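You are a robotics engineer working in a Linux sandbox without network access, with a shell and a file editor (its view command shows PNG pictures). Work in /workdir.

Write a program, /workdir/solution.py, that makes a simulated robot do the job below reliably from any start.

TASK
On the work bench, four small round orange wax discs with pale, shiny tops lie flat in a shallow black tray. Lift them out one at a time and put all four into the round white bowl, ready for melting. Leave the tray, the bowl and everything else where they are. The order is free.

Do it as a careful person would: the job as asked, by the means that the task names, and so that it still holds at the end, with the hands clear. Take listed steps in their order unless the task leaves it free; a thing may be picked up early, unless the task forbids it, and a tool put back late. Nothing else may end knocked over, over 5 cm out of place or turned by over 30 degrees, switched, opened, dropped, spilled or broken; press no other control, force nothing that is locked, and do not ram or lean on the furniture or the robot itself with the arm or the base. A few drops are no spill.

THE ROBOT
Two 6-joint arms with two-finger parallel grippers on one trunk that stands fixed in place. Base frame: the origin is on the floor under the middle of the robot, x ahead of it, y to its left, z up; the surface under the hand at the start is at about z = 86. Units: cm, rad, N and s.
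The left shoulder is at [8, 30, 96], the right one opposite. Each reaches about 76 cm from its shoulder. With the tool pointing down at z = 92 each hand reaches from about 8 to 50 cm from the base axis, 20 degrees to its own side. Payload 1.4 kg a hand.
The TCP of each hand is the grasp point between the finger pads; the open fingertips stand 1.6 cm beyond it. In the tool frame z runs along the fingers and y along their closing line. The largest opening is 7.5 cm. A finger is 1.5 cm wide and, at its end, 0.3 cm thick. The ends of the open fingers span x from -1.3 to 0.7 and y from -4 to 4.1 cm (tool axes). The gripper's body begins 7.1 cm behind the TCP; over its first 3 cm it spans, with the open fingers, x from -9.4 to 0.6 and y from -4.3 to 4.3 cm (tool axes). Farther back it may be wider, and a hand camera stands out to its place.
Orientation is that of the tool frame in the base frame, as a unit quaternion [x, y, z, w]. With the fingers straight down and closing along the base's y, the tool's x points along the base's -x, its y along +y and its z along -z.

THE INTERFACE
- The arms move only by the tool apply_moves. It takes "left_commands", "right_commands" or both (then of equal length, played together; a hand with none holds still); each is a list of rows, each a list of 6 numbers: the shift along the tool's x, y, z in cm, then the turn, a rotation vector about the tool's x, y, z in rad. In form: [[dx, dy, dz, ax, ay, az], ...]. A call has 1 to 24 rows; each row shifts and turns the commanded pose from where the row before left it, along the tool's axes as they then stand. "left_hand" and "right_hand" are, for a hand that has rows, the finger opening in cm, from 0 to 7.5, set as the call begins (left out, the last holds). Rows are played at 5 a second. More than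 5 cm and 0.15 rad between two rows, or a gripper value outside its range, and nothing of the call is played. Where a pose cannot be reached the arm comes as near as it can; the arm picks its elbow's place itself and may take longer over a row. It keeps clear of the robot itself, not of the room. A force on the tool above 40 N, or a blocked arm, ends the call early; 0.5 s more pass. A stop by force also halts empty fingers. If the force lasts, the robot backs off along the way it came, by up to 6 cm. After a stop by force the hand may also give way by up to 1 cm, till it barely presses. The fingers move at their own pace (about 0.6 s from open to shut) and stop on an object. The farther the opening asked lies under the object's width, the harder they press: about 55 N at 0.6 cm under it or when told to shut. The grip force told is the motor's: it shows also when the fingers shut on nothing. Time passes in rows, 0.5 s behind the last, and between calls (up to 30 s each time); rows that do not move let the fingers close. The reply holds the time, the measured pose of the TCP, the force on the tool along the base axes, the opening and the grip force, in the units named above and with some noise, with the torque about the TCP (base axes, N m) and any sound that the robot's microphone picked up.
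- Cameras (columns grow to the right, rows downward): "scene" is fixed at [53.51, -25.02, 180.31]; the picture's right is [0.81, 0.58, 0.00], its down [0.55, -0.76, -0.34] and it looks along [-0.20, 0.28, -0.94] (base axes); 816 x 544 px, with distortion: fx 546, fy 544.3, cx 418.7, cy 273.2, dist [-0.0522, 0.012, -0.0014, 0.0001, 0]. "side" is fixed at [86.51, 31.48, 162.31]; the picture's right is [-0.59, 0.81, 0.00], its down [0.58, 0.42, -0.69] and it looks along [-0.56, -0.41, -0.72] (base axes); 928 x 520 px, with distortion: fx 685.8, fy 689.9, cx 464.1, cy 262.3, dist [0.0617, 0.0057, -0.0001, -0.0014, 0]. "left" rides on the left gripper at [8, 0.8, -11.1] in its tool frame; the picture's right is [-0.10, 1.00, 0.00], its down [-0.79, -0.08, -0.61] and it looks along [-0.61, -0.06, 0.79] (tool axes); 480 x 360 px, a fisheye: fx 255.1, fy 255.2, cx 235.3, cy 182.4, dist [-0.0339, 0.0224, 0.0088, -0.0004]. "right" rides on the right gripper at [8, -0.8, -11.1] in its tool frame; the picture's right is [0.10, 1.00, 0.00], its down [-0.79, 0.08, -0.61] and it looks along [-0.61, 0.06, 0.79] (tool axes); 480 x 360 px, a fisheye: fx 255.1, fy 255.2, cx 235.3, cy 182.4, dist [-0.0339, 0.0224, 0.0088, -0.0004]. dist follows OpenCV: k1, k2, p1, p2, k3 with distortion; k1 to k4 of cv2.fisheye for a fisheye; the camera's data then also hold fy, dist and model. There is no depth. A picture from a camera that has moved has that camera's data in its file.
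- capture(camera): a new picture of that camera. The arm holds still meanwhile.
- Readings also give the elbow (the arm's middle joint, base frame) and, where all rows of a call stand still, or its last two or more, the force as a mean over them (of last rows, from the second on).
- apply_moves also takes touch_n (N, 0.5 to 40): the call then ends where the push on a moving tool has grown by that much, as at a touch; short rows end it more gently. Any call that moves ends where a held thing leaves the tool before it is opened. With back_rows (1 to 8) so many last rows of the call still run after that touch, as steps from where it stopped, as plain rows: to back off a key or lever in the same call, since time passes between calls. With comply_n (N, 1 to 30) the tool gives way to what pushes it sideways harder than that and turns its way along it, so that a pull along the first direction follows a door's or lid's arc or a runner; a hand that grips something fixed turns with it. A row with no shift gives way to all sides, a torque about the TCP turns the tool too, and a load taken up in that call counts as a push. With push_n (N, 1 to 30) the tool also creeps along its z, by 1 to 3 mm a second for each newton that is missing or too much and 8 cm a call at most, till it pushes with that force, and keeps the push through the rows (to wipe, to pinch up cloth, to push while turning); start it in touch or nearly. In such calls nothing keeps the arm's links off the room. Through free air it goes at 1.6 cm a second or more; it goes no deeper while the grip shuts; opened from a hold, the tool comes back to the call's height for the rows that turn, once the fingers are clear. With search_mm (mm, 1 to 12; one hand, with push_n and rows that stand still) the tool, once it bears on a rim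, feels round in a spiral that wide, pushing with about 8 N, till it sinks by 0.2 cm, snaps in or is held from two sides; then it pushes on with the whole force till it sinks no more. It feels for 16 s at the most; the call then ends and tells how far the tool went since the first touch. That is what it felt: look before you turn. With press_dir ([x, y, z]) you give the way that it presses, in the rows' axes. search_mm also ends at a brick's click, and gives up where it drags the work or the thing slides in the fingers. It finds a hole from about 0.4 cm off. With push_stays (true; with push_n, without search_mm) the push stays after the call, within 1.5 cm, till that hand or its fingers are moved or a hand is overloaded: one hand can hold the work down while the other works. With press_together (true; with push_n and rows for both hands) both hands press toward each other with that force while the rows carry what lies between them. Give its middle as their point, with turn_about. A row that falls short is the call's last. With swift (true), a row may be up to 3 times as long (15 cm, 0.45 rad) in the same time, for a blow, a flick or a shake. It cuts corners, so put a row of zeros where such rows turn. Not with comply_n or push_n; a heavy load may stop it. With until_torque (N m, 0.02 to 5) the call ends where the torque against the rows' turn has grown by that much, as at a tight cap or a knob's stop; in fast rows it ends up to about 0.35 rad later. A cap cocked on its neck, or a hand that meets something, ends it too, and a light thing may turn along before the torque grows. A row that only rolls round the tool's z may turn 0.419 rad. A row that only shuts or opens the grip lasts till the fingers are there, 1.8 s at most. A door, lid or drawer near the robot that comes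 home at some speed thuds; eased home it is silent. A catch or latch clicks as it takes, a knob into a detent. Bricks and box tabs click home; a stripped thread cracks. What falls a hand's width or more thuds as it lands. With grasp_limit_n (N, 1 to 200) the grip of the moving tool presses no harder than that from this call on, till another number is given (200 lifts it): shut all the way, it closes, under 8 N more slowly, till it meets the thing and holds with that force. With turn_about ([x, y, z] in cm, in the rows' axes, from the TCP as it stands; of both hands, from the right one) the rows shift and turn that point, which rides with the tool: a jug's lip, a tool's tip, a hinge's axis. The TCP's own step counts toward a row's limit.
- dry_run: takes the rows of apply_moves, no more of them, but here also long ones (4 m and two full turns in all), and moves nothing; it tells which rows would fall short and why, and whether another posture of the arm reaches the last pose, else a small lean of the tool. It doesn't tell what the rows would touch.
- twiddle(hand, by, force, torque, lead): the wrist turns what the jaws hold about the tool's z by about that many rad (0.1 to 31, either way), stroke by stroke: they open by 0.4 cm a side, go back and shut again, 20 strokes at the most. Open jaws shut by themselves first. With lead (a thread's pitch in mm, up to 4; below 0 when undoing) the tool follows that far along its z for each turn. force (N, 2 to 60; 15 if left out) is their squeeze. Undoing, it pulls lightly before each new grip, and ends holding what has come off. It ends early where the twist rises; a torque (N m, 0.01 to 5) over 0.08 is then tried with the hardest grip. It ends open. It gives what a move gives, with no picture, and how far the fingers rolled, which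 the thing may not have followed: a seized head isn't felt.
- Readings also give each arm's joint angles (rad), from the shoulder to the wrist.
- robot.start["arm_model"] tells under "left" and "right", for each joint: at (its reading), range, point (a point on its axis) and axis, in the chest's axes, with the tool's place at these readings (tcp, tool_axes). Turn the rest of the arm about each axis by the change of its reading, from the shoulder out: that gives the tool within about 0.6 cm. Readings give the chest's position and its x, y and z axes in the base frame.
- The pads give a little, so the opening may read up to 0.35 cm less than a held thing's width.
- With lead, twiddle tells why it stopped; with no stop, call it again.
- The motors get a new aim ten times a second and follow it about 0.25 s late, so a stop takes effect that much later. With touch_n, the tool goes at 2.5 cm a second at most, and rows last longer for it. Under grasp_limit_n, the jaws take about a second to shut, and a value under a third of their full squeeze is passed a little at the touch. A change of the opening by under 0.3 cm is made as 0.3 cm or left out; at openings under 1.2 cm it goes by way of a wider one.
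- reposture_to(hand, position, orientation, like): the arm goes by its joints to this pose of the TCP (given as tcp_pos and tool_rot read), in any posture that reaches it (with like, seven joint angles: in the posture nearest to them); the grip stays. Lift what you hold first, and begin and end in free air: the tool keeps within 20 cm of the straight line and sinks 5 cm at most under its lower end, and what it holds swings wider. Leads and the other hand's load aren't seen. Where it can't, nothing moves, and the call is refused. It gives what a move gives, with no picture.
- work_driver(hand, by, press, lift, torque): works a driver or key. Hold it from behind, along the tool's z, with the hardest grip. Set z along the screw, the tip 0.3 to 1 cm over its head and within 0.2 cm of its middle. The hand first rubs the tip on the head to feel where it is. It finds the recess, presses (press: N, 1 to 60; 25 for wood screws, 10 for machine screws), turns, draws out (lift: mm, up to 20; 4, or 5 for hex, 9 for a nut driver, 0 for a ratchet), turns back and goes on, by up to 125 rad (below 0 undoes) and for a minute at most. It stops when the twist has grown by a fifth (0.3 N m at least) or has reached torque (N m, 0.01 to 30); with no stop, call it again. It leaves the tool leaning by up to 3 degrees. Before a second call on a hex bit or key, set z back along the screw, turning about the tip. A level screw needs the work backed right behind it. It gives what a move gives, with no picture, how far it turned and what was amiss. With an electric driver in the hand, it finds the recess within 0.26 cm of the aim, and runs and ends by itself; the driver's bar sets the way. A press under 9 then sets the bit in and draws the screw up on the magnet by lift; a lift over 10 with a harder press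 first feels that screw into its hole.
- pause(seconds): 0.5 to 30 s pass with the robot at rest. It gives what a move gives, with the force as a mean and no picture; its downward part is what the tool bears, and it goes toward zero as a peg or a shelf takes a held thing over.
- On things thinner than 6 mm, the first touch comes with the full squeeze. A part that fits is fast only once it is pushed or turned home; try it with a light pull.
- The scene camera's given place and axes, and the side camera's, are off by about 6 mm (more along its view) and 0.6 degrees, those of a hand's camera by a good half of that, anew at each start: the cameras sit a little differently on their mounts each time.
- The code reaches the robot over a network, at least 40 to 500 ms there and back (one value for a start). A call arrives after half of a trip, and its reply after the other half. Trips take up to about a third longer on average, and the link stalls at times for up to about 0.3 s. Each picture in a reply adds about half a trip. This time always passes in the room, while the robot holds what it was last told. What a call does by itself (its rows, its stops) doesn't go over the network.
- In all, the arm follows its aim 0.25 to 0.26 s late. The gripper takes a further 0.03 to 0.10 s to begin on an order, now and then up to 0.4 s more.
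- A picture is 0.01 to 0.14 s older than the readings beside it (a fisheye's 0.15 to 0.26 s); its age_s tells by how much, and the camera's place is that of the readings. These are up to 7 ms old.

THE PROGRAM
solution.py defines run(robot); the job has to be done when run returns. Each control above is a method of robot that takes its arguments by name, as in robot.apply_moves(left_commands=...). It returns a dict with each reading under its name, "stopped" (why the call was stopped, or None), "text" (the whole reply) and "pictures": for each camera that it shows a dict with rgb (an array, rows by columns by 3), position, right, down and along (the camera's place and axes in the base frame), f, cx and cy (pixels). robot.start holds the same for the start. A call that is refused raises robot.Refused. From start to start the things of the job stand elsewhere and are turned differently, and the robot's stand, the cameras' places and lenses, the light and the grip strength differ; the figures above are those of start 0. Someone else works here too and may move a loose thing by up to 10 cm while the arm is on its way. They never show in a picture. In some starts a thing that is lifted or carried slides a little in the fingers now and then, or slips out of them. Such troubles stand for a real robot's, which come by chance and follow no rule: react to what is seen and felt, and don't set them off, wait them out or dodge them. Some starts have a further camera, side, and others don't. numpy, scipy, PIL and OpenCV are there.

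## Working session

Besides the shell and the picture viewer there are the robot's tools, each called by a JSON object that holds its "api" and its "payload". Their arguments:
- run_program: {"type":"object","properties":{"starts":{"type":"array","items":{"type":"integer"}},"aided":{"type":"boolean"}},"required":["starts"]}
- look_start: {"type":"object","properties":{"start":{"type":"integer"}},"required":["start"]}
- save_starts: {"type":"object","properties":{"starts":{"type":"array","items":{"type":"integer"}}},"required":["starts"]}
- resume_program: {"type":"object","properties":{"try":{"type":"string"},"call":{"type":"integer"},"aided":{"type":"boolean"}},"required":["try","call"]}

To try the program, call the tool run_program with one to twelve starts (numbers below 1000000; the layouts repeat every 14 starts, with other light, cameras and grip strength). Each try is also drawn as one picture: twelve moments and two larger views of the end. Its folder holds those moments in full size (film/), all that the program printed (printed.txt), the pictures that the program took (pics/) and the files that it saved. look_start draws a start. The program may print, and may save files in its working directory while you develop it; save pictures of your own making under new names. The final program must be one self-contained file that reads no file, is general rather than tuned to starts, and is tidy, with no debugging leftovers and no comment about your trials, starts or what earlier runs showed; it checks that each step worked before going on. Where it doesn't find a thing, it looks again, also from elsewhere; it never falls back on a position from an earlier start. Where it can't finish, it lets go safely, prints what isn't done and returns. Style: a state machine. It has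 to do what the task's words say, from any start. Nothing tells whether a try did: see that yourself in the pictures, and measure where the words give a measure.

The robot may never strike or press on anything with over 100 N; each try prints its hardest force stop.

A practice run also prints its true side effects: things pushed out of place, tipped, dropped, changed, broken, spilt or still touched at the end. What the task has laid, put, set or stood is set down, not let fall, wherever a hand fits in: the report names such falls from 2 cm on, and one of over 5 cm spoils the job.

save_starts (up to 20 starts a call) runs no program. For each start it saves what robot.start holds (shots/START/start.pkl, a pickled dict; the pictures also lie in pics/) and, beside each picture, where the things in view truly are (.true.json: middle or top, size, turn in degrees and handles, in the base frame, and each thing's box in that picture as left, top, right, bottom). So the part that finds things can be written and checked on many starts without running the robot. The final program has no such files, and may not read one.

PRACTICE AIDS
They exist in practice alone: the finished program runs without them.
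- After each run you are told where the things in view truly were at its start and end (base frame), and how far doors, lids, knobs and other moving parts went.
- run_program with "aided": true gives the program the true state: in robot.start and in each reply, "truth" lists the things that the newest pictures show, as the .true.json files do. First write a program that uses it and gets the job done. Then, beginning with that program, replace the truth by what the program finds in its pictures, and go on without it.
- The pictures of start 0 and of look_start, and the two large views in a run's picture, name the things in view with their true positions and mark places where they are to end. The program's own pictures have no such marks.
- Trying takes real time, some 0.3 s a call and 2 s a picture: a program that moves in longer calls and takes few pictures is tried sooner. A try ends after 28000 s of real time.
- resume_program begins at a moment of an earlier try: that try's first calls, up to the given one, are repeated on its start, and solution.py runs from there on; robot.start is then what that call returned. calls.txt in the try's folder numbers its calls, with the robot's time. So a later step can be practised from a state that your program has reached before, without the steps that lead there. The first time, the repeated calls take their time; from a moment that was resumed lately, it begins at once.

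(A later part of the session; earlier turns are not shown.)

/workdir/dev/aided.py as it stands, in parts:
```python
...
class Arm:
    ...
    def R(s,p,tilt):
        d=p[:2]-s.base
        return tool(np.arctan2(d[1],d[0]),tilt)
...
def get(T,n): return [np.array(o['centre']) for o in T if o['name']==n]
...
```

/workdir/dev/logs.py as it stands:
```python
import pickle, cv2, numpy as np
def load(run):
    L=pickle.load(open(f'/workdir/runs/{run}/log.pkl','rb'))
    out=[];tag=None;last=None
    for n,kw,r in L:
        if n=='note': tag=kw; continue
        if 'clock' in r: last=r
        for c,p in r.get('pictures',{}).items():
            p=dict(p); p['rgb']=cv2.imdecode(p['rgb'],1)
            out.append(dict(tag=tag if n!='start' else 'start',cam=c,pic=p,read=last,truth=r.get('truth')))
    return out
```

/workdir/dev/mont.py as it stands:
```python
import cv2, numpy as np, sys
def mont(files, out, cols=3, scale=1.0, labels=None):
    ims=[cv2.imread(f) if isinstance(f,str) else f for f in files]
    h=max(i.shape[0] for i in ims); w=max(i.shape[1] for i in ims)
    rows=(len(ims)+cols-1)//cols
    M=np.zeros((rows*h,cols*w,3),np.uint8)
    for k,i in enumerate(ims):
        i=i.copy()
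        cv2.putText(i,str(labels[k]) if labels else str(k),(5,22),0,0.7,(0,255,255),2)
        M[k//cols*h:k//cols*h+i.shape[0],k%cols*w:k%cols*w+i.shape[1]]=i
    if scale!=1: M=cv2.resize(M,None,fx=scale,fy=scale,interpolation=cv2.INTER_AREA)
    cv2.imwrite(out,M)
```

View /workdir/dev/m0.png

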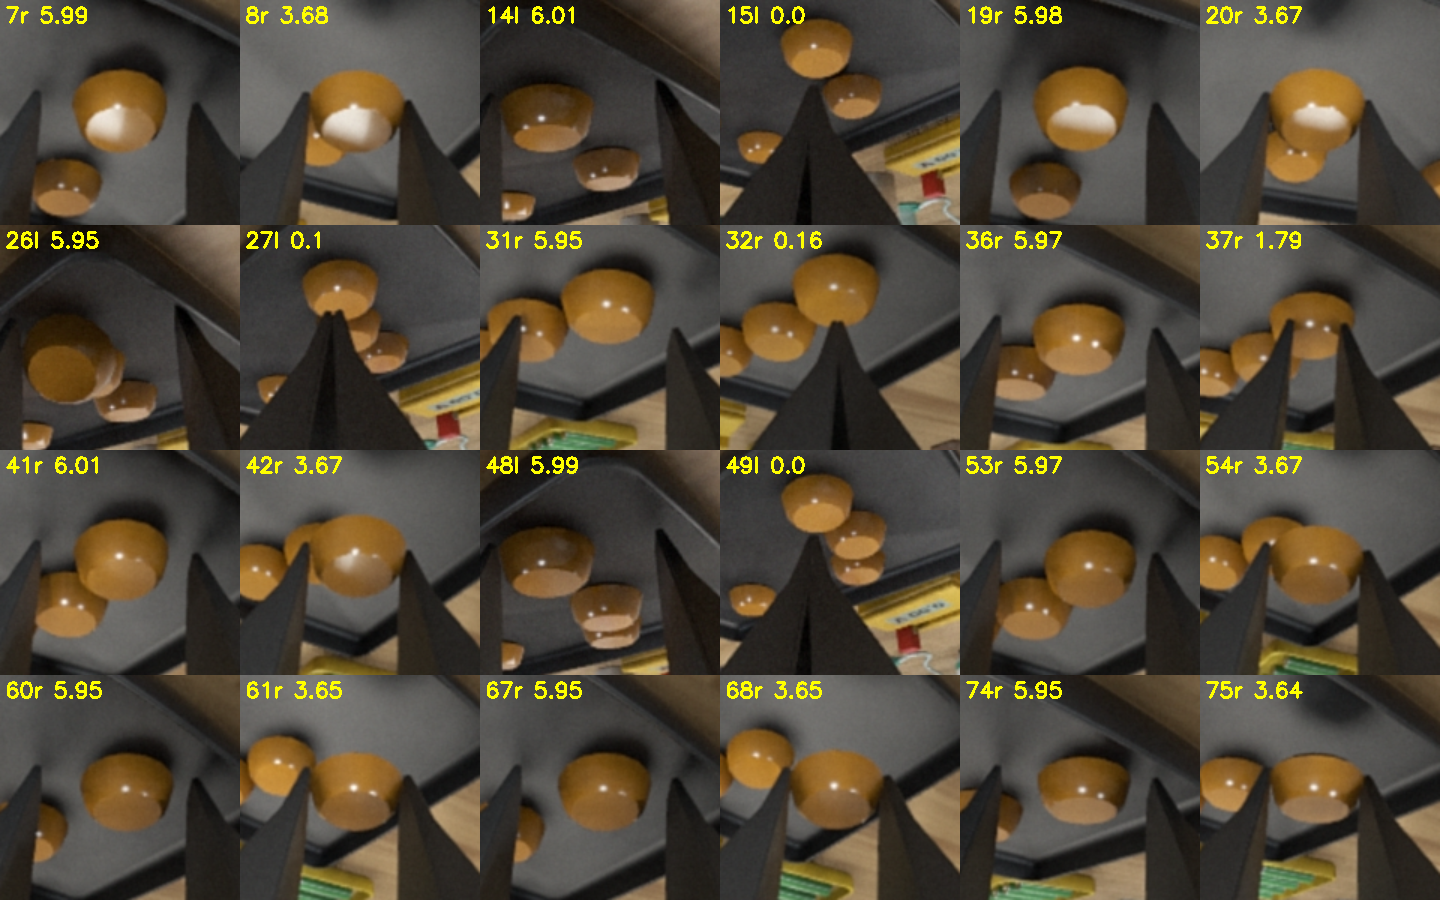

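```bash
cd /workdir/dev; python3 -c "
from logs import *; from mont import *
P=load('004_start12')
print([(i,p['tag']) for i,p in enumerate(P) if p['tag'] in ('bowlside','relayreleased')])
ims=[];lab=[]
k=[i for i,p in enumerate(P) if p['tag']=='bowlside']
for i in [k[0]-4,k[0]-3,k[0]-2,k[0],k[0]+1,k[0]+3,k[2]+1,k[2]+3,k[2]+5]:
    p=P[i]; ims.append(p['pic']['rgb'][...,::-1].copy()); lab.append(f\"{i} {p['tag']}\")
mont(ims,'m0.png',3,1,lab)
"
```

```text
[(10, 'relayreleased'), (26, 'bowlside'), (38, 'relayreleased'), (54, 'bowlside'), (66, 'relayreleased'), (72, 'bowlside'), (84, 'relayreleased'), (106, 'relayreleased')]
```

View /workdir/dev/m0.png

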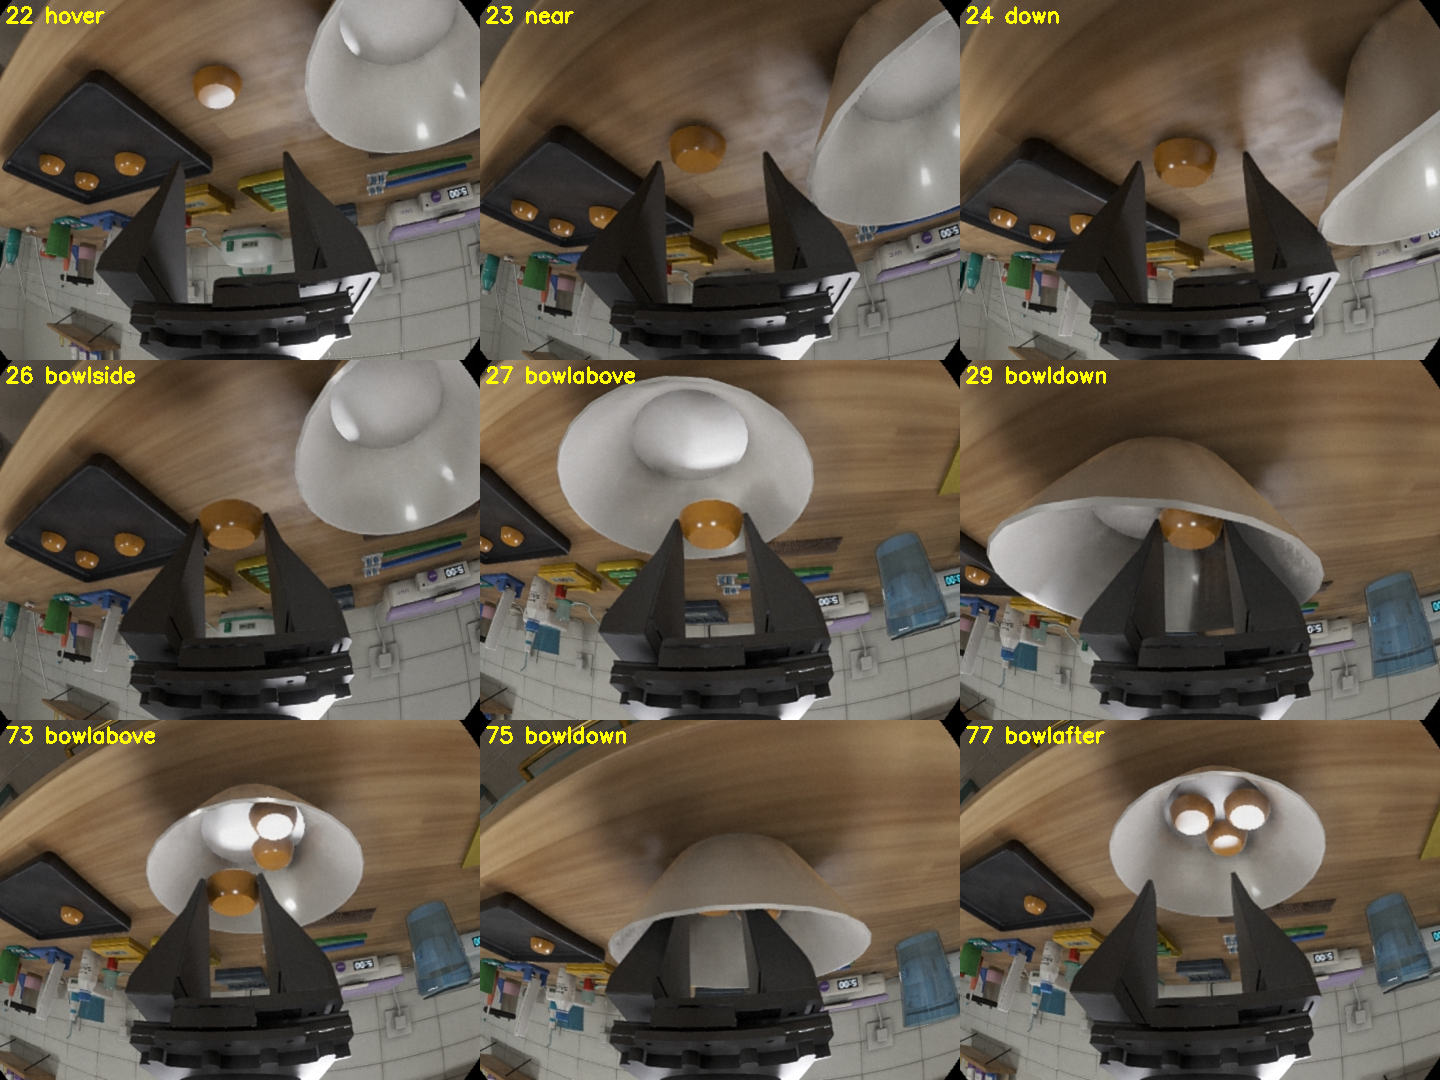

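```bash
cd /workdir/dev; python3 -c "
from mont import *
import pickle
ims=[];lab=[]
for i,c in [(0,'right'),(4,'right'),(9,'right'),(15,'right'),(3,'left'),(12,'left')]:
    p=pickle.load(open(f'../shots/{i}/start.pkl','rb'))['pictures'][c]
    print(p['f'],p['cx'],p['cy'],p['rgb'].shape)
    ims.append(cv2.resize(p['rgb'][130:210,140:340,::-1],None,fx=3.6,fy=3.6,interpolation=cv2.INTER_CUBIC)); lab.append(f'{i}{c}')
mont(ims,'m0.png',2,1,lab)
for i in range(20):
    s=pickle.load(open(f'../shots/{i}/start.pkl','rb'))
    from scipy.spatial.transform import Rotation as Rot
    p=s['pictures']['right']; R=Rot.from_quat(s['right_tool_rot']).as_matrix()
    if i<8: print(i,p['f'],p['cx'],p['cy'],p['rgb'].shape,(R.T@(p['position']-s['right_tcp_pos'])).round(2),(R.T@p['along']).round(3))
"
```

```text
255.1 235.3 182.4 (360, 480, 3)
255.1 235.3 182.4 (360, 480, 3)
255.1 235.3 182.4 (360, 480, 3)
255.1 235.3 182.4 (360, 480, 3)
255.1 235.3 182.4 (360, 480, 3)
255.1 235.3 182.4 (360, 480, 3)
0 255.1 235.3 182.4 (360, 480, 3) [  8.04  -0.71 -11.  ] [-0.609  0.059  0.791]
1 255.1 235.3 182.4 (360, 480, 3) [  7.92  -0.79 -10.98] [-0.61   0.061  0.79 ]
2 255.1 235.3 182.4 (360, 480, 3) [  8.15  -0.77 -10.99] [-0.61   0.059  0.79 ]
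3 255.1 235.3 182.4 (360, 480, 3) [  7.97  -0.8  -11.01] [-0.609  0.059  0.791]
4 255.1 235.3 182.4 (360, 480, 3) [  8.1   -0.71 -10.98] [-0.611  0.057  0.79 ]
5 255.1 235.3 182.4 (360, 480, 3) [  8.03  -0.83 -10.96] [-0.609  0.059  0.791]
6 255.1 235.3 182.4 (360, 480, 3) [  8.12  -0.74 -11.03] [-0.609  0.06   0.791]
7 255.1 235.3 182.4 (360, 480, 3) [  8.16  -0.78 -10.98] [-0.61  0.06  0.79]
```

View /workdir/dev/m0.png

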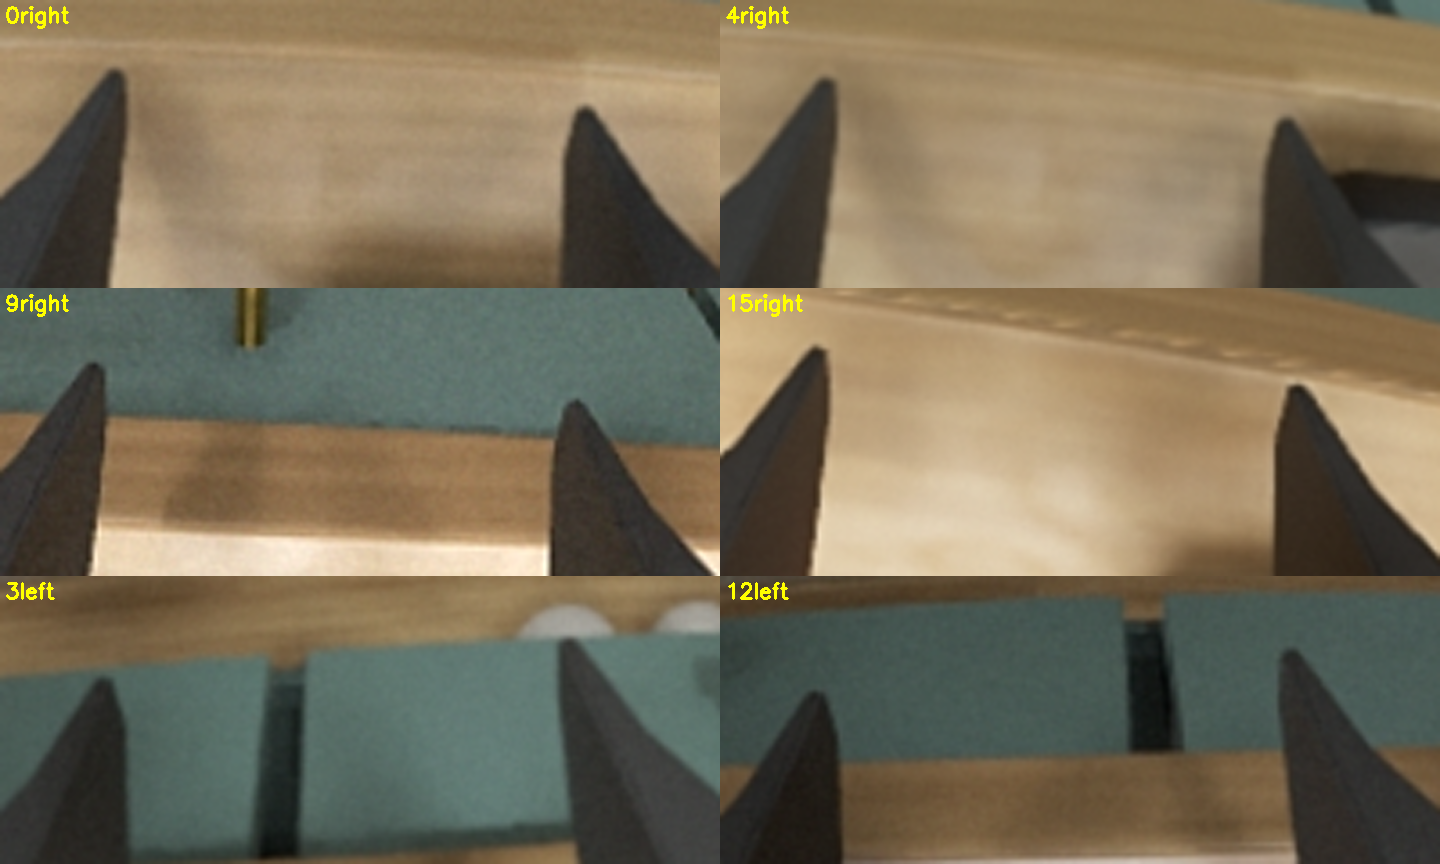

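{"api": "save_starts", "payload": {"starts": [20,21,22,23,24,25,26,27,28,29,30,31,32,33,34,35,36,37,38,39]}}

```text
shots/20: start.pkl, pics/000_scene.true.json, pics/000_right.true.json, pics/000_left.true.json, pics/000_side.true.json
shots/21: start.pkl, pics/000_scene.true.json, pics/000_right.true.json, pics/000_left.true.json, pics/000_side.true.json
shots/22: start.pkl, pics/000_scene.true.json, pics/000_right.true.json, pics/000_left.true.json, pics/000_side.true.json
shots/23: start.pkl, pics/000_scene.true.json, pics/000_right.true.json, pics/000_left.true.json, pics/000_side.true.json
shots/24: start.pkl, pics/000_scene.true.json, pics/000_right.true.json, pics/000_left.true.json, pics/000_side.true.json
shots/25: start.pkl, pics/000_scene.true.json, pics/000_right.true.json, pics/000_left.true.json, pics/000_side.true.json
shots/26: start.pkl, pics/000_scene.true.json, pics/000_right.true.json, pics/000_left.true.json, pics/000_side.true.json
shots/27: start.pkl, pics/000_scene.true.json, pics/000_right.true.json, pics/000_left.true.json, pics/000_side.true.json
shots/28: start.pkl, pics/000_scene.true.json, pics/000_right.true.json, pics/000_left.true.json, pics/000_side.true.json
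shots/29: start.pkl, pics/000_scene.true.json, pics/000_right.true.json, pics/000_left.true.json, pics/000_side.true.json
shots/30: start.pkl, pics/000_scene.true.json, pics/000_right.true.json, pics/000_left.true.json, pics/000_side.true.json
shots/31: start.pkl, pics/000_scene.true.json, pics/000_right.true.json, pics/000_left.true.json, pics/000_side.true.json
shots/32: start.pkl, pics/000_scene.true.json, pics/000_right.true.json, pics/000_left.true.json, pics/000_side.true.json
shots/33: start.pkl, pics/000_scene.true.json, pics/000_right.true.json, pics/000_left.true.json, pics/000_side.true.json
shots/34: start.pkl, pics/000_scene.true.json, pics/000_right.true.json, pics/000_left.true.json, pics/000_side.true.json
shots/35: start.pkl, pics/000_scene.true.json, pics/000_right.true.json, pics/000_left.true.json, pics/000_side.true.json
shots/36: start.pkl, pics/000_scene.true.json, pics/000_right.true.json, pics/000_left.true.json, pics/000_side.true.json
shots/37: start.pkl, pics/000_scene.true.json, pics/000_right.true.json, pics/000_left.true.json, pics/000_side.true.json
shots/38: start.pkl, pics/000_scene.true.json, pics/000_right.true.json, pics/000_left.true.json, pics/000_side.true.json
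shots/39: start.pkl, pics/000_scene.true.json, pics/000_right.true.json, pics/000_left.true.json, pics/000_side.true.json
```

```bash
cd /workdir/dev; cat > cal1.py <<'E'
import numpy as np, cv2, pickle
from scipy.spatial.transform import Rotation as Rot
from scipy.ndimage import map_coordinates
np.set_printoptions(precision=2,suppress=True,linewidth=200)
def rays(p,uv):
    K=np.array([[p['f'],0,p['cx']],[0,p['fy'],p['cy']],[0,0,1]])
    xy=cv2.fisheye.undistortPoints(np.array(uv,float).reshape(-1,1,2),K,np.array(p['dist'])).reshape(-1,2)
    return np.c_[xy,np.ones(len(xy))]@np.array([p['right'],p['down'],p['along']])
out={}
for side in ('right','left'):
  for i in range(40):
    s=pickle.load(open(f'../shots/{i}/start.pkl','rb')); p=s['pictures'][side]
    if p['f']!=255.1: print('f',i,p['f'])
    R=Rot.from_quat(s[side+'_tool_rot']).as_matrix(); o=R.T@(p['position']-s[side+'_tcp_pos'])
    g=p['rgb'].astype(float).max(2)
    for fi,(x0,x1) in enumerate(((150,195),(280,325))):
        sub=cv2.resize(g[135:200,x0:x1],None,fx=8,fy=8,interpolation=cv2.INTER_CUBIC)
        dark=np.percentile(sub,8); bg=np.percentile(sub[:200],50)
        if bg<dark+70: continue
        m=(sub<(dark*0.5+bg*0.5)).astype(np.uint8)
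        n,lab,st,_=cv2.connectedComponentsWithStats(m); k=1+st[1:,4].argmax(); m=lab==k
        top=st[k,1]
        if top<20: continue
        pts=[]
        for dy in (0,1,3,7,12,18,26):
            y=top+dy*8+(1 if dy==0 else 0)
            if y>=m.shape[0]: break
            xs=np.where(m[y])[0]
            a,b=(xs.max()+.5,xs.min()-.5) if fi==0 else (xs.min()-.5,xs.max()+.5)
            pts.append([[x0+(a+.5)/8-.5,135+(y+.5)/8-.5],[x0+(b+.5)/8-.5,135+(y+.5)/8-.5]])
        if len(pts)<7: continue
        pts=np.array(pts); sg=-1 if fi==0 else 1
        di=rays(p,pts[:,0])@R; do=rays(p,pts[:,1])@R
        out.setdefault((side,fi),[]).append((o,di/np.linalg.norm(di,axis=1)[:,None],do/np.linalg.norm(do,axis=1)[:,None],pts))
for k,v in out.items():
    o=np.mean([a[0] for a in v],0); di=np.median([a[1] for a in v],0); do=np.median([a[2] for a in v],0)
    sg=-1 if k[1]==0 else 1
    print(k,len(v),o,np.std([a[0] for a in v],0),'tip px',np.median([a[3][0,0] for a in v],0),np.std([a[3][0,0] for a in v],0))
    I=o+di*((sg*3.75-o[1])/di[:,1])[:,None]; O=o+do*((0.6-o[0])/do[:,0])[:,None]; O2=o+di*((1.6-o[2])/di[:,2])[:,None]
    print(np.c_[I,O,O2])
E
python3 cal1.py
```

```text
('right', 0) 30 [  8.04  -0.78 -10.99] [0.07 0.05 0.02] tip px [166.94 145.88] [3.55 2.99]
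[[ 1.2  -3.75  0.59  0.6  -4.12  1.6   0.61 -4.01  1.6 ]
 [ 0.92 -3.75  0.98  0.6  -4.16  1.49  0.55 -3.9   1.6 ]
 [ 0.74 -3.75  1.07  0.6  -4.2   1.26  0.42 -3.88  1.6 ]
 [ 0.45 -3.75  1.12  0.6  -4.28  0.81  0.15 -3.87  1.6 ]
 [ 0.13 -3.75  1.09  0.6  -4.38  0.27 -0.2  -3.87  1.6 ]
 [-0.22 -3.75  1.    0.6  -4.48 -0.31 -0.64 -3.9   1.6 ]
 [-0.49 -3.75  0.58  0.6  -4.34 -1.03 -1.24 -4.01  1.6 ]]
('right', 1) 32 [  8.05  -0.78 -10.99] [0.07 0.06 0.02] tip px [300.06 157.44] [4.24 3.1 ]
[[ 0.73  3.75  1.36  0.6   3.96  1.59  0.58  3.84  1.6 ]
 [ 0.52  3.75  1.58  0.6   4.01  1.51  0.51  3.76  1.6 ]
 [ 0.36  3.75  1.61  0.6   4.05  1.29  0.37  3.75  1.6 ]
 [ 0.07  3.75  1.62  0.6   4.16  0.87  0.08  3.74  1.6 ]
 [-0.3   3.75  1.6   0.6   4.36  0.37 -0.3   3.75  1.6 ]
 [-0.66  3.75  1.47  0.6   4.43 -0.19 -0.75  3.8   1.6 ]
 [-0.99  3.75  1.09  0.6   4.55 -0.87 -1.37  3.94  1.6 ]]
('left', 0) 23 [  8.02   0.74 -11.08] [0.11 0.07 0.06] tip px [169.62 156.06] [4.49 3.57]
[[ 0.9  -3.75  1.08  0.6  -4.06  1.61  0.6  -3.94  1.6 ]
 [ 0.71 -3.75  1.29  0.6  -4.12  1.53  0.52 -3.86  1.6 ]
 [ 0.5  -3.75  1.41  0.6  -4.18  1.3   0.38 -3.82  1.6 ]
 [ 0.23 -3.75  1.37  0.6  -4.25  0.9   0.09 -3.83  1.6 ]
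 [-0.12 -3.75  1.35  0.6  -4.35  0.41 -0.28 -3.84  1.6 ]
 [-0.44 -3.75  1.17  0.6  -4.44 -0.15 -0.74 -3.91  1.6 ]
 [-0.8  -3.75  0.83  0.6  -4.52 -0.87 -1.36 -4.04  1.6 ]]
('left', 1) 27 [  8.02   0.76 -11.09] [0.11 0.08 0.06] tip px [299.88 145.31] [4.31 3.5 ]
[[ 0.77  3.75  1.31  0.6   3.94  1.59  0.6   3.82  1.6 ]
 [ 0.5   3.75  1.67  0.6   3.98  1.49  0.54  3.73  1.6 ]
 [ 0.28  3.75  1.82  0.6   4.03  1.25  0.41  3.7   1.6 ]
 [-0.02  3.75  1.84  0.6   4.14  0.81  0.13  3.69  1.6 ]
 [-0.37  3.75  1.83  0.6   4.22  0.27 -0.22  3.7   1.6 ]
 [-0.71  3.75  1.68  0.6   4.32 -0.36 -0.65  3.73  1.6 ]
 [-1.01  3.75  1.27  0.6   4.47 -1.09 -1.25  3.83  1.6 ]]
```

```bash
cd /workdir/dev; cat > p_vision.py <<'E'
import cv2
import numpy as np
from scipy.ndimage import map_coordinates
from scipy.optimize import least_squares
from scipy.spatial.transform import Rotation

UP = np.array([0.0, 0.0, 1.0])


def unit(v):
    return v / (np.linalg.norm(v, axis=-1, keepdims=True) + 1e-9)


def ramp(x, low, high):
    return np.clip((x - low) / (high - low), 0.0, 1.0)


def ring(radius, z, count):
    a = np.linspace(0, 2 * np.pi, count, endpoint=False)
    return np.stack([radius * np.cos(a), radius * np.sin(a), np.full(count, z)], axis=1)


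def sample(image, uv):
    if image.ndim == 3:
        return np.stack([sample(image[..., c], uv) for c in range(3)], axis=-1)
    return map_coordinates(image, [uv[..., 1], uv[..., 0]], order=1, mode="nearest")


class View:
    def __init__(self, picture, shift=0.0):
        self.rgb = np.asarray(picture["rgb"], np.float32)
        self.origin = np.array(picture["position"], float) + shift
        self.axes = np.array([picture["right"], picture["down"], picture["along"]], float)
        self.focal = np.array([picture["f"], picture.get("fy", picture["f"])])
        self.centre = np.array([picture["cx"], picture["cy"]])
        self.dist = np.r_[picture.get("dist", []), np.zeros(5)]
        self.fisheye = picture.get("model") == "fisheye"

    def project(self, points):
        c = (points - self.origin) @ self.axes.T
        k = self.dist
        if self.fisheye:
            r = np.hypot(c[..., 0], c[..., 1]) + 1e-9
            t = np.minimum(np.arctan2(r, c[..., 2]), 1.6)
            t = t * (1 + t**2 * (k[0] + t**2 * (k[1] + t**2 * (k[2] + t**2 * k[3]))))
            xy = c[..., :2] * (t / r)[..., None]
        else:
            depth = np.maximum(c[..., 2], 1.0)
            x, y = np.clip(c[..., 0] / depth, -1.3, 1.3), np.clip(c[..., 1] / depth, -1.3, 1.3)
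            r2 = x * x + y * y
            s = 1 + r2 * (k[0] + r2 * (k[1] + r2 * k[4]))
            xy = np.stack([x * s + 2 * k[2] * x * y + k[3] * (r2 + 2 * x * x),
                           y * s + 2 * k[3] * x * y + k[2] * (r2 + 2 * y * y)], axis=-1)
        return xy * self.focal + self.centre
E
cat > cal2.py <<'E'
from p_vision import *
import pickle, json
from logs import load
np.set_printoptions(precision=2,suppress=True,linewidth=200)
def st(px):
    r,g,b=px.T; rat=np.log((r+10)/(b+10)); hue=(g-b)/np.maximum(r-b,5)
    return f"ratio {np.percentile(rat,[15,50,85])} hue {np.percentile(hue,[15,50,85])} R {np.median(r):.0f}"
for i in range(0,40,2):
    s=pickle.load(open(f'../shots/{i}/start.pkl','rb')); p=s['pictures']['scene']; rgb=p['rgb'].astype(float)
    T=json.load(open(f'../shots/{i}/pics/000_scene.true.json'))['things']; px=[]; err=[]
    v=View(p)
    for o in T:
        if o['name']=='wax disc':
            l,t,r,b=o['box']; cx,cy=(l+r)//2,(t+b)//2; k=int((r-l)*.26)
            px.append(rgb[cy-k:cy+k+1,cx-k:cx+k+1].reshape(-1,3)); err.append(v.project(np.array(o['centre']))-[(l+r)/2,(t+b)/2])
        if o['name']=='makeup tray': Tr=np.array(o['centre'])
    w=sample(v.rgb,v.project(Tr+np.array([[x,y,-1] for x in np.arange(-6,10,.5) for y in np.arange(15.5,17.5,.5)])))
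    print(i,'disc',st(np.vstack(px)),'| wood',st(w),np.mean(err,0))
E
python3 cal2.py
```

```text
0 disc ratio [1.36 1.39 1.42] hue [0.55 0.56 0.57] R 199 | wood ratio [0.51 0.54 0.59] hue [0.48 0.5  0.51] R 179 [4.8  3.72]
2 disc ratio [1.39 1.42 1.44] hue [0.57 0.59 0.6 ] R 210 | wood ratio [0.54 0.59 0.65] hue [0.51 0.53 0.56] R 191 [ -0.35 -11.87]
4 disc ratio [1.2  1.22 1.25] hue [0.59 0.61 0.62] R 180 | wood ratio [0.47 0.52 0.58] hue [0.54 0.56 0.59] R 159 [3.07 3.8 ]
6 disc ratio [1.41 1.47 1.52] hue [0.57 0.59 0.6 ] R 178 | wood ratio [0.59 0.62 0.66] hue [0.53 0.56 0.59] R 156 [-5.37 -2.18]
8 disc ratio [0.66 0.93 1.01] hue [0.62 0.66 0.68] R 227 | wood ratio [0.24 0.26 0.29] hue [0.49 0.53 0.55] R 200 [3.03 4.66]
10 disc ratio [1.18 1.21 1.24] hue [0.59 0.61 0.64] R 202 | wood ratio [0.48 0.53 0.56] hue [0.54 0.55 0.58] R 165 [2.27 9.4 ]
12 disc ratio [1.3  1.35 1.4 ] hue [0.58 0.6  0.61] R 162 | wood ratio [0.42 0.44 0.51] hue [0.5  0.54 0.56] R 141 [-3.4   1.31]
14 disc ratio [0.99 1.28 1.47] hue [0.58 0.61 0.63] R 185 | wood ratio [0.33 0.36 0.38] hue [0.54 0.57 0.61] R 177 [-5.85 -2.84]
16 disc ratio [0.57 0.98 1.08] hue [0.58 0.61 0.64] R 205 | wood ratio [0.34 0.36 0.38] hue [0.54 0.56 0.6 ] R 180 [-3.42 -1.87]
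18 disc ratio [1.17 1.28 1.32] hue [0.63 0.65 0.66] R 207 | wood ratio [0.41 0.47 0.52] hue [0.6  0.62 0.66] R 183 [2.55 0.93]
20 disc ratio [0.94 0.97 1.11] hue [0.76 0.79 0.82] R 147 | wood ratio [0.14 0.17 0.23] hue [0.93 1.07 1.17] R 134 [-5.02 -2.94]
22 disc ratio [1.18 1.36 1.49] hue [0.54 0.56 0.58] R 163 | wood ratio [0.52 0.55 0.58] hue [0.49 0.51 0.53] R 150 [1.43 4.6 ]
24 disc ratio [1.36 1.4  1.44] hue [0.57 0.58 0.61] R 181 | wood ratio [0.56 0.6  0.64] hue [0.46 0.48 0.51] R 140 [-5.85 -3.26]
26 disc ratio [1.17 1.19 1.24] hue [0.65 0.66 0.69] R 198 | wood ratio [0.34 0.38 0.42] hue [0.6  0.63 0.67] R 181 [7.2  4.97]
28 disc ratio [1.29 1.32 1.34] hue [0.62 0.64 0.64] R 211 | wood ratio [0.43 0.48 0.55] hue [0.53 0.55 0.57] R 184 [-5.49 -8.15]
30 disc ratio [0.83 1.19 1.3 ] hue [0.59 0.62 0.63] R 173 | wood ratio [0.39 0.43 0.46] hue [0.54 0.56 0.58] R 159 [  3.43 -12.1 ]
32 disc ratio [1.4  1.45 1.48] hue [0.57 0.58 0.6 ] R 162 | wood ratio [0.55 0.6  0.63] hue [0.53 0.55 0.58] R 142 [-0.93 -1.55]
34 disc ratio [1.28 1.32 1.34] hue [0.66 0.67 0.69] R 176 | wood ratio [0.48 0.51 0.57] hue [0.6  0.62 0.64] R 155 [9.29 1.35]
36 disc ratio [1.34 1.39 1.44] hue [0.63 0.64 0.65] R 192 | wood ratio [0.43 0.5  0.53] hue [0.56 0.58 0.6 ] R 162 [-0.49  9.5 ]
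38 disc ratio [1.4  1.45 1.51] hue [0.58 0.6  0.62] R 200 | wood ratio [0.6  0.65 0.69] hue [0.49 0.51 0.53] R 166 [7.36 0.42]
```

```bash
cd /workdir/dev; cat >> p_vision.py <<'E'

    def sees(self, uv, margin=3):
        size = np.array(self.rgb.shape[1::-1])
        return np.all((uv >= margin) & (uv < size - margin), axis=-1)


def edge_offsets(view, inner, outer, uv, normals, reach):
    """Along each normal: how far off the drop from `inner` to `outer` lies, and how steep it is."""
    steps = np.arange(-reach, reach + 0.01, 0.5)
    line = lambda s: uv[:, None] + s[..., None] * normals[:, None]
    drop = sample(inner, line(steps - 1.75)) - sample(outer, line(steps + 1.75))
    best = np.argmax(drop * (1 - 0.35 * (steps / reach) ** 2), axis=1)
    offset = steps[best]
    window = np.linspace(-2.5, 2.5, 11)
    for _ in range(2):
        colour = sample(view.rgb, line(offset[:, None] + window))
        span = colour[:, 0] - colour[:, -1]
        share = np.einsum("nkc,nc->nk", colour - colour[:, -1:], span) / (np.sum(span**2, axis=1)[:, None] + 1)
        offset = offset + np.clip(0.5 * (np.clip(share, 0, 1).sum(axis=1) - 5.5), -1, 1)
    return offset, drop[np.arange(len(uv)), best] * view.sees(uv)


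def hull_outline(view, points, count):
    uv = view.project(points)
    order = cv2.convexHull(uv.astype(np.float32), returnPoints=False).ravel()
    after = np.roll(order, -1)
    edge = uv[after] - uv[order]
    ends = np.r_[0, np.cumsum(np.linalg.norm(edge, axis=1))]
    at = (np.arange(count) + 0.5) / count * ends[-1]
    k = np.searchsorted(ends, at) - 1
    share = ((at - ends[k]) / (ends[k + 1] - ends[k]))[:, None]
    normals = unit(edge[k][:, ::-1] * [1, -1])
    normals *= np.sign(np.sum(normals * (uv[order[k]] - uv.mean(axis=0)), axis=1))[:, None]
    return points[order[k]] * (1 - share) + points[after[k]] * share, normals
E
cat > cal3.py <<'E'
from p_vision import *
import pickle
from logs import load
np.set_printoptions(precision=2,suppress=True,linewidth=200)
def body(prof): return np.vstack([ring(r,z,40) for r,z in prof])
PROF=[(1.9,0),(1.8,.53),(1.6,1.07),(1.3,1.6)]
def feats(v):
    r,g,b=np.moveaxis(cv2.GaussianBlur(v.rgb,(0,0),0.6),2,0); rat=np.log((r+10)/(b+10))
    return np.maximum(rat,ramp(np.minimum(g,b),170,210)),rat
def place(x,P): return Rotation.from_rotvec([x[3],x[4],0]).apply(P)+x[:3]
def fit(v,F,c,prof):
    x=np.r_[c,0,0]
    for reach in (16,10,5,3,2):
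        W,n=hull_outline(v,place(x,body(prof)),64)
        loc=Rotation.from_rotvec([x[3],x[4],0]).inv().apply(W-x[:3]); uv=v.project(W)
        o,d=edge_offsets(v,F[0],F[1],uv,n,reach); w=ramp(d,.15,.4); tg=uv+o[:,None]*n
        x=least_squares(lambda x:np.r_[w*np.sum((v.project(place(x,loc))-tg)*n,1),x[3:]/.1,(x[:3]-c)/2],x,loss='cauchy',f_scale=reach/4).x
    e=np.sum((v.project(place(x,loc))-tg)*n,1)
    return x,tg[w>.9],n[w>.9],np.mean((abs(e)<1)&(w>.9))
obs=[]
for run in ('002_start0','003_start0'):
    for rec in pickle.load(open(f'../runs/{run}/log.pkl','rb'))[:10]:
        p=rec[2]['pictures'][rec[1]]; v=View(p); F=feats(v); xs=[]
        for c in ([50,-12.2,86.4],[50,-22.2,86.4],[56,-12.2,86.4],[56,-22.2,86.4]):
            x,tg,n,q=fit(v,F,np.array(c),PROF); xs.append(x)
            if q>.75: obs.append((v,x,tg,n))
        xs=np.array(xs); print(rec[0],xs[0,:3],np.degrees(xs[0,3:]),np.linalg.norm(xs[0,:3]-xs[1,:3]).round(2),np.linalg.norm(xs[0,:3]-xs[2,:3]).round(2),round(q,2))
print(len(obs)); obs=obs[::2]
zs=[0,.4,.8,1.2,1.6]
def res(a):
    prof=[(1.9,0)]+list(zip(a[:4],zs[1:])); B=body(prof); out=[]
    for k,(v,x0,tg,n) in enumerate(obs):
        x=a[4+5*k:9+5*k]; uv=v.project(place(x,B))
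        out.append((uv@n.T).max(0)-np.sum(tg*n,1)); out.append((x[3:]-0)/.1)
    return np.concatenate(out)
a0=np.r_[1.84,1.72,1.54,1.3,np.concatenate([o[1] for o in obs])]
r=least_squares(res,a0,loss='cauchy',f_scale=.4,max_nfev=25); print(r.x[:4],np.median(abs(r.fun)),np.median(abs(res(a0)))); print(r.x[4:].reshape(-1,5)[::3])
E
time python3 cal3.py
```

```text
dz9 [ 50.87 -11.85  85.74] [-4.05  1.53] 10.35 6.26 1.0
dz9 [ 50.88 -11.88  85.76] [-3.78  2.05] 10.37 6.23 1.0
dz9 [ 50.87 -11.86  85.83] [-4.49  1.49] 10.88 6.14 1.0
dz6 [ 50.79 -11.82  85.94] [-4.78  2.59] 10.38 6.12 1.0
dz4 [ 50.81 -11.88  86.07] [-4.66  3.46] 10.28 6.22 1.0
dz4 [ 50.83 -11.85  86.14] [-4.31  3.37] 11.4 6.18 1.0
dz2.5 [ 50.74 -11.8   86.11] [-4.79  3.39] 10.25 6.11 1.0
dz1.5 [ 50.8  -11.83  86.07] [-5.    2.64] 10.26 5.93 1.0
dz1.5 [ 50.67 -11.8   86.13] [-4.78  3.82] 10.23 6.07 1.0
dz1.2 [ 50.65 -11.82  86.19] [-4.45  4.16] 10.22 6.06 1.0
2.0 [ 50.69 -11.64  86.03] [-4.94  2.93] 10.26 6.12 1.0
1.5 [ 50.69 -11.62  86.06] [-4.85  3.03] 10.26 5.99 1.0
1.0 [ 50.74 -11.59  86.03] [-5.2   2.28] 10.27 5.94 1.0
0.5 [ 50.65 -11.6   86.12] [-4.78  3.28] 10.24 5.96 1.0
0.0 [ 50.71 -11.6   86.08] [-4.32  3.  ] 10.24 5.92 1.0
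-0.5 [ 50.66 -11.57  86.09] [-4.49  3.15] 10.24 5.95 1.0
-1.0 [ 50.68 -11.66  86.07] [-4.41  3.21] 10.23 6.05 1.0
-1.5 [ 51.34 -11.44  86.07] [-4.44  2.98] 10.24 5.87 0.94
69
[1.89 1.76 1.55 1.27] 0.15784759814436988 0.20718976228265262
[[ 50.91 -11.84  85.65  -0.09   0.03]
 [ 57.34 -11.78  85.66  -0.06   0.01]
 [ 51.08 -22.24  85.92   0.     0.04]
 [ 57.37 -22.24  86.33  -0.     0.01]
 [ 57.16 -11.71  86.12  -0.04   0.03]
 [ 50.85 -11.71  86.    -0.07   0.04]
 [ 57.07 -11.74  86.18  -0.05   0.04]
 [ 50.73 -11.57  86.03  -0.06   0.05]
 [ 56.99 -11.52  86.12  -0.05   0.05]
 [ 50.8  -11.52  86.02  -0.06   0.04]
 [ 57.03 -11.48  86.11  -0.06   0.04]
 [ 51.45 -11.37  86.01  -0.07   0.04]]
real	0m15.096s
user	0m16.810s
sys	0m0.173s
```

```bash
cd /workdir/dev; cat > cal4.py <<'E'
exec(open('cal3.py').read().split('obs=[]')[0])
pics=[]
def add(p,C):
    v=View(p); F=feats(v); o=[]; sh=np.zeros(3)
    for c in C:
        x,tg,n,q=fit(v,F,np.array(c)+sh,PROF)
        if q>.8 and np.linalg.norm(x[:3]-c)<2.5: o.append((np.array(c),tg,n)); sh=x[:3]-c
    if len(o)>=3: pics.append((v,o))
for run,ks in (('002_start0',(0,3,4,6,9)),('003_start0',(0,3))):
    L=pickle.load(open(f'../runs/{run}/log.pkl','rb'))
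    for k in ks: add(L[k][2]['pictures']['right'],([50,-12.2,86.4],[50,-22.2,86.4],[56,-12.2,86.4],[56,-22.2,86.4]))
for run in ('004_start12','004_start15'):
    for p in load(run)[5:8]:
        add(p['pic'],sorted([np.array(o['centre'])-[0,0,.8] for o in p['truth'] if o['name']=='wax disc'],key=lambda c:(c[0],-c[1])))
print(len(pics),[len(o) for v,o in pics])
def res(a):
    prof=list(zip(a[:5],np.array([0,.25,.5,.75,1])*a[5])); B=body(prof); out=[[a[6]*.3]]
    for k,(v,o) in enumerate(pics):
        x=a[7+6*k:13+6*k]; R=Rotation.from_rotvec(x[3:]); m=o[0][0]
        for c,tg,n in o:
            uv=v.project(R.apply(B+c-m)+m+x[:3]); out.append((uv@n.T).max(0)-np.sum(tg*n,1)+a[6])
    return np.concatenate(out)
a0=np.r_[1.9,1.84,1.72,1.54,1.3,1.6,0,np.tile([.7,.3,-.3,0,0,0],len(pics))]
r=least_squares(res,a0,loss='soft_l1',f_scale=.4,max_nfev=40); print(r.x[:7].round(3),np.median(abs(r.fun))); X=r.x[7:].reshape(-1,6); print(np.c_[X[:,:3],np.degrees(X[:,3:])])
E
time python3 cal4.py
```

```text
11 [4, 4, 4, 4, 4, 4, 4, 4, 4, 4, 4]
[ 1.86  1.8   1.69  1.51  1.3   1.35 -0.12] 0.1791960967312054
[[ 0.5   0.17  0.06 -1.91 -1.12  0.31]
 [ 0.46  0.23  0.13 -1.89 -1.04  0.19]
 [ 0.5   0.18  0.16 -1.83 -1.13  0.  ]
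 [ 0.46  0.28  0.15 -1.79 -1.11  0.06]
 [ 0.43  0.27  0.14 -1.82 -0.9  -0.02]
 [ 0.37  0.42  0.1  -1.86 -1.04  0.29]
 [ 0.37  0.48  0.11 -1.83 -0.92  0.25]
 [ 0.12 -0.21  0.05 -0.55  0.86  5.55]
 [ 0.17 -0.32  0.1  -0.56  1.07  5.69]
 [-0.17  0.7   0.35  5.01 -0.01 -2.33]
 [-0.19  0.48  0.31  5.07 -0.02 -2.27]]
real	0m16.306s
user	0m18.948s
sys	0m0.261s
```

```bash
cd /workdir/dev; cat > p_fit.py <<'E'


DISC_PROFILE = ((1.87, 0.0), (1.81, 0.34), (1.70, 0.68), (1.52, 1.01), (1.31, 1.35))
DISC_BODY = np.vstack([ring(r, z, 36) for r, z in DISC_PROFILE])
FINGER_EDGE = np.array([
    (-0.7, 0.09, 1.6), (-0.5, 0.06, 1.6), (-0.27, 0.04, 1.6), (-0.1, 0.03, 1.6), (0.1, 0.03, 1.6),
    (0.25, 0.03, 1.6), (0.4, 0.04, 1.6), (0.55, 0.1, 1.6), (0.6, 0.2, 1.6), (0.6, 0.3, 1.53),
    (0.6, 0.36, 1.27), (0.6, 0.41, 1.06), (0.6, 0.46, 0.85), (0.6, 0.52, 0.6), (0.6, 0.58, 0.33),
    (0.6, 0.63, 0.05), (0.6, 0.67, -0.25)])


def locate_fingers(view, tcp, rot, opening):
    points, normals = [], []
    for sign in (-1, 1):
        edge = tcp + ((FINGER_EDGE + [0, opening / 2, 0]) * [1, sign, 1]) @ rot.T
        uv = view.project(edge)
        across = unit(np.gradient(uv, axis=0)[:, ::-1] * [1, -1])
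        across *= np.sign(np.sum(across * (uv - uv.mean(axis=0))))
        points.append(edge)
        normals.append(across)
    points, normals = np.vstack(points), np.vstack(normals)
    dark = -np.log(cv2.GaussianBlur(view.rgb, (0, 0), 0.7).max(axis=2) + 20)
    slides = np.mgrid[-18:19, -18:19].reshape(2, -1).T
    uv = view.project(points) + slides[:, None]
    contrast = np.clip(sample(dark, uv - 1.5 * normals) - sample(dark, uv + 2 * normals), -0.2, 0.5)
    uv = uv[contrast.mean(axis=1).argmax()]
    shift = np.zeros(3)
    for reach in (4, 2, 1.5):
        offset, drop = edge_offsets(view, dark, dark, uv, normals, reach)
        found, weight = uv + offset[:, None] * normals, ramp(drop, 0.08, 0.2)
        miss = lambda s: np.sum((view.project(points - s) - found) * normals, axis=1)
        shift = least_squares(lambda s: np.r_[weight * miss(s), s], shift, loss="soft_l1", f_scale=0.5).x
        uv = view.project(points - shift)
    return rot.T @ shift, np.mean(weight * (abs(miss(shift)) < 0.8))
E
cat > cal5.py <<'E'
exec(open('p_vision.py').read()+open('p_fit.py').read())
import pickle
from logs import load
np.set_printoptions(precision=2,suppress=True,linewidth=200)
A=[]
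for side in ('right','left'):
  for i in range(40):
    s=pickle.load(open(f'../shots/{i}/start.pkl','rb'))
    sh,q=locate_fingers(View(s['pictures'][side]),np.array(s[side+'_tcp_pos']),Rotation.from_quat(s[side+'_tool_rot']).as_matrix(),7.5)
    A.append(np.r_[sh,q])
A=np.array(A); print(A[:40].mean(0),A[40:].mean(0),A.std(0),np.sort(A[:,3])[:12])
def body(prof): return np.vstack([ring(r,z,40) for r,z in prof])
exec('def feats'+open('cal3.py').read().split('def feats')[1].split('obs=[]')[0])
for run in ('004_start0','004_start12','004_start15'):
    P=load(run); S={'left':[],'right':[]}
    for p in P:
        c=p['cam']
        if c in S and p['tag'] in('start','hover','near','down'):
            r=p['read']; sh,q=locate_fingers(View(p['pic']),np.array(r[c+'_tcp_pos']),Rotation.from_quat(r[c+'_tool_rot']).as_matrix(),r[c+'_gripper_width'])
            S[c].append(np.r_[sh,q])
    for c in S:
        a=np.array(S[c]); g=a[a[:,3]>.8]; print(run,c,'start',a[0],'good',len(g),len(a),g.mean(0),g.std(0)); S[c]=a[0,:3]
    n=0
    for i,p in enumerate(P):
        c=p['cam']
        if p['tag']=='down' and n<9:
            n+=1
            r=p['read']; R=Rotation.from_quat(r[c+'_tool_rot']).as_matrix(); tcp=np.array(r[c+'_tcp_pos'])
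            v=View(p['pic'],R@S[c]); d=min([np.array(o['centre']) for o in p['truth'] if o['name']=='wax disc'],key=lambda d:np.linalg.norm(d-tcp))
            x,tg,nn,q=fit(v,feats(v),d-[0,0,.8],DISC_PROFILE); G=Rotation.from_rotvec([x[3],x[4],0]); up=G.apply(UP)
            cor=[tcp+R@[.6,s*3.15,1.6] for s in(-1,1)]; fw=unit(np.cross(R[:,1],up)); rel=x[:3]-np.mean(cor,0)
            print('  ',c,'q',round(q,2),'tilt',np.degrees(x[3:]).round(1),'corner h',np.array([(k-x[:3])@up for k in cor]),'disc ahead/left',np.array([rel@fw,rel@R[:,1]]),'-> w',P[i+1]['read'][c+'_gripper_width'])
E
time python3 cal5.py
```

```text
[ 0.11  0.05 -0.14  0.98] [ 0.1   0.02 -0.15  0.97] [0.29 0.26 0.35 0.08] [0.5  0.56 0.79 0.85 0.91 0.94 0.94 0.94 0.94 0.94 0.94 0.97]
004_start0 left start [-0.45  0.74  0.42  1.  ] good 6 16 [-0.39  0.69  0.32  0.87] [0.04 0.03 0.06 0.07]
004_start0 right start [ 0.31 -0.2  -0.25  1.  ] good 22 34 [ 0.31 -0.22 -0.27  0.95] [0.02 0.03 0.03 0.05]
   right q 0.94 tilt [-1.8 -0.2] corner h [-0.23 -0.03] disc ahead/left [0.41 0.16] -> w 3.68
   left q 0.09 tilt [ 0.3 -0.2] corner h [1.71 1.65] disc ahead/left [0.26 0.18] -> w 0.0
   right q 0.98 tilt [-2.3 -0.9] corner h [-0.23  0.01] disc ahead/left [0.32 0.15] -> w 3.67
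   left q 0.56 tilt [69.8 24.3] corner h [ 0.62 -2.39] disc ahead/left [-1.41 -0.58] -> w 0.1
   right q 0.89 tilt [-2.1 -0.8] corner h [0.85 1.02] disc ahead/left [-0.21  0.35] -> w 0.16
   right q 0.84 tilt [-1.9 -0.9] corner h [-0.24 -0.02] disc ahead/left [0.56 0.11] -> w 1.79
   right q 0.81 tilt [-2.2  0.1] corner h [-0.22 -0.01] disc ahead/left [0.29 0.17] -> w 3.67
   left q 0.05 tilt [ 0.7 -0.3] corner h [1.68 1.61] disc ahead/left [-0.47 -0.25] -> w 0.0
   right q 0.84 tilt [-2.5 -1.1] corner h [-0.29 -0.1 ] disc ahead/left [0.74 0.6 ] -> w 3.67
004_start12 left start [0.19 0.25 0.08 1.  ] good 23 34 [0.25 0.29 0.08 0.97] [0.03 0.02 0.03 0.03]
004_start12 right start [ 0.18 -0.19  0.05  1.  ] good 10 16 [ 0.13 -0.18  0.01  0.97] [0.03 0.02 0.04 0.03]
   right q 0.64 tilt [-7.5 13.1] corner h [0.08 0.22] disc ahead/left [-1.01 -0.51] -> w 3.66
   left q 0.86 tilt [-0.7 -4.2] corner h [ 0.06 -0.06] disc ahead/left [ 1.45 -0.88] -> w 0.0
   left q 0.17 tilt [0.1 0.8] corner h [-0.12 -0.09] disc ahead/left [ 0.94 -0.68] -> w 0.0
   left q 0.02 tilt [0.6 6.4] corner h [-1.19 -0.98] disc ahead/left [-2.53  1.04] -> w 3.66
   right q 0.61 tilt [-0.   3.2] corner h [-0.08 -0.17] disc ahead/left [ 0.06 -0.39] -> w 3.66
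   left q 0.89 tilt [-0.8 -4.4] corner h [ 0.01 -0.09] disc ahead/left [ 1.42 -1.15] -> w 1.29
   left q 0.12 tilt [94.8 74.1] corner h [4.84 2.31] disc ahead/left [-1.32 -0.14] -> w 0.18
   left q 0.17 tilt [ 0.9 -3.9] corner h [-1.8  -2.06] disc ahead/left [-3.   -0.47] -> w 3.69
   right q 0.86 tilt [-0.6  0.4] corner h [-0.08 -0.04] disc ahead/left [ 0.5  -0.49] -> w 3.66
004_start15 left start [ 0.84  0.39 -0.13  0.5 ] good 2 13 [ 1.23  0.23 -0.71  0.81] [0.01 0.   0.06 0.01]
004_start15 right start [-0.    0.02 -0.06  1.  ] good 22 35 [ 0.03  0.02 -0.05  0.95] [0.02 0.02 0.04 0.07]
   right q 0.84 tilt [3.9 0.8] corner h [ 0.13 -0.3 ] disc ahead/left [0.32 0.67] -> w 3.59
   left q 0.95 tilt [-2.9  0.9] corner h [0.2  0.51] disc ahead/left [ 1.28 -0.33] -> w 3.48
   right q 0.67 tilt [ 3.9 13.9] corner h [1.19 0.4 ] disc ahead/left [0.82 0.4 ] -> w 3.65
   left q 0.88 tilt [-2.1  1.4] corner h [0.18 0.44] disc ahead/left [ 1.21 -0.51] -> w 3.43
   right q 0.92 tilt [4.1 0.8] corner h [ 0.21 -0.24] disc ahead/left [0.2  0.39] -> w 1.86
   right q 0.91 tilt [4.5 0.9] corner h [ 0.23 -0.29] disc ahead/left [0.52 0.46] -> w 3.56
   left q 0.86 tilt [-2.5  0.9] corner h [0.21 0.5 ] disc ahead/left [ 1.34 -0.55] -> w 0.0
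   right q 0.91 tilt [4.3 0.4] corner h [ 0.34 -0.21] disc ahead/left [0.54 1.01] -> w 3.56
   left q 0.8 tilt [-3.   1.7] corner h [0.16 0.52] disc ahead/left [ 1.31 -0.39] -> w 1.49
real	0m11.524s
user	0m9.181s
sys	0m0.737s
```

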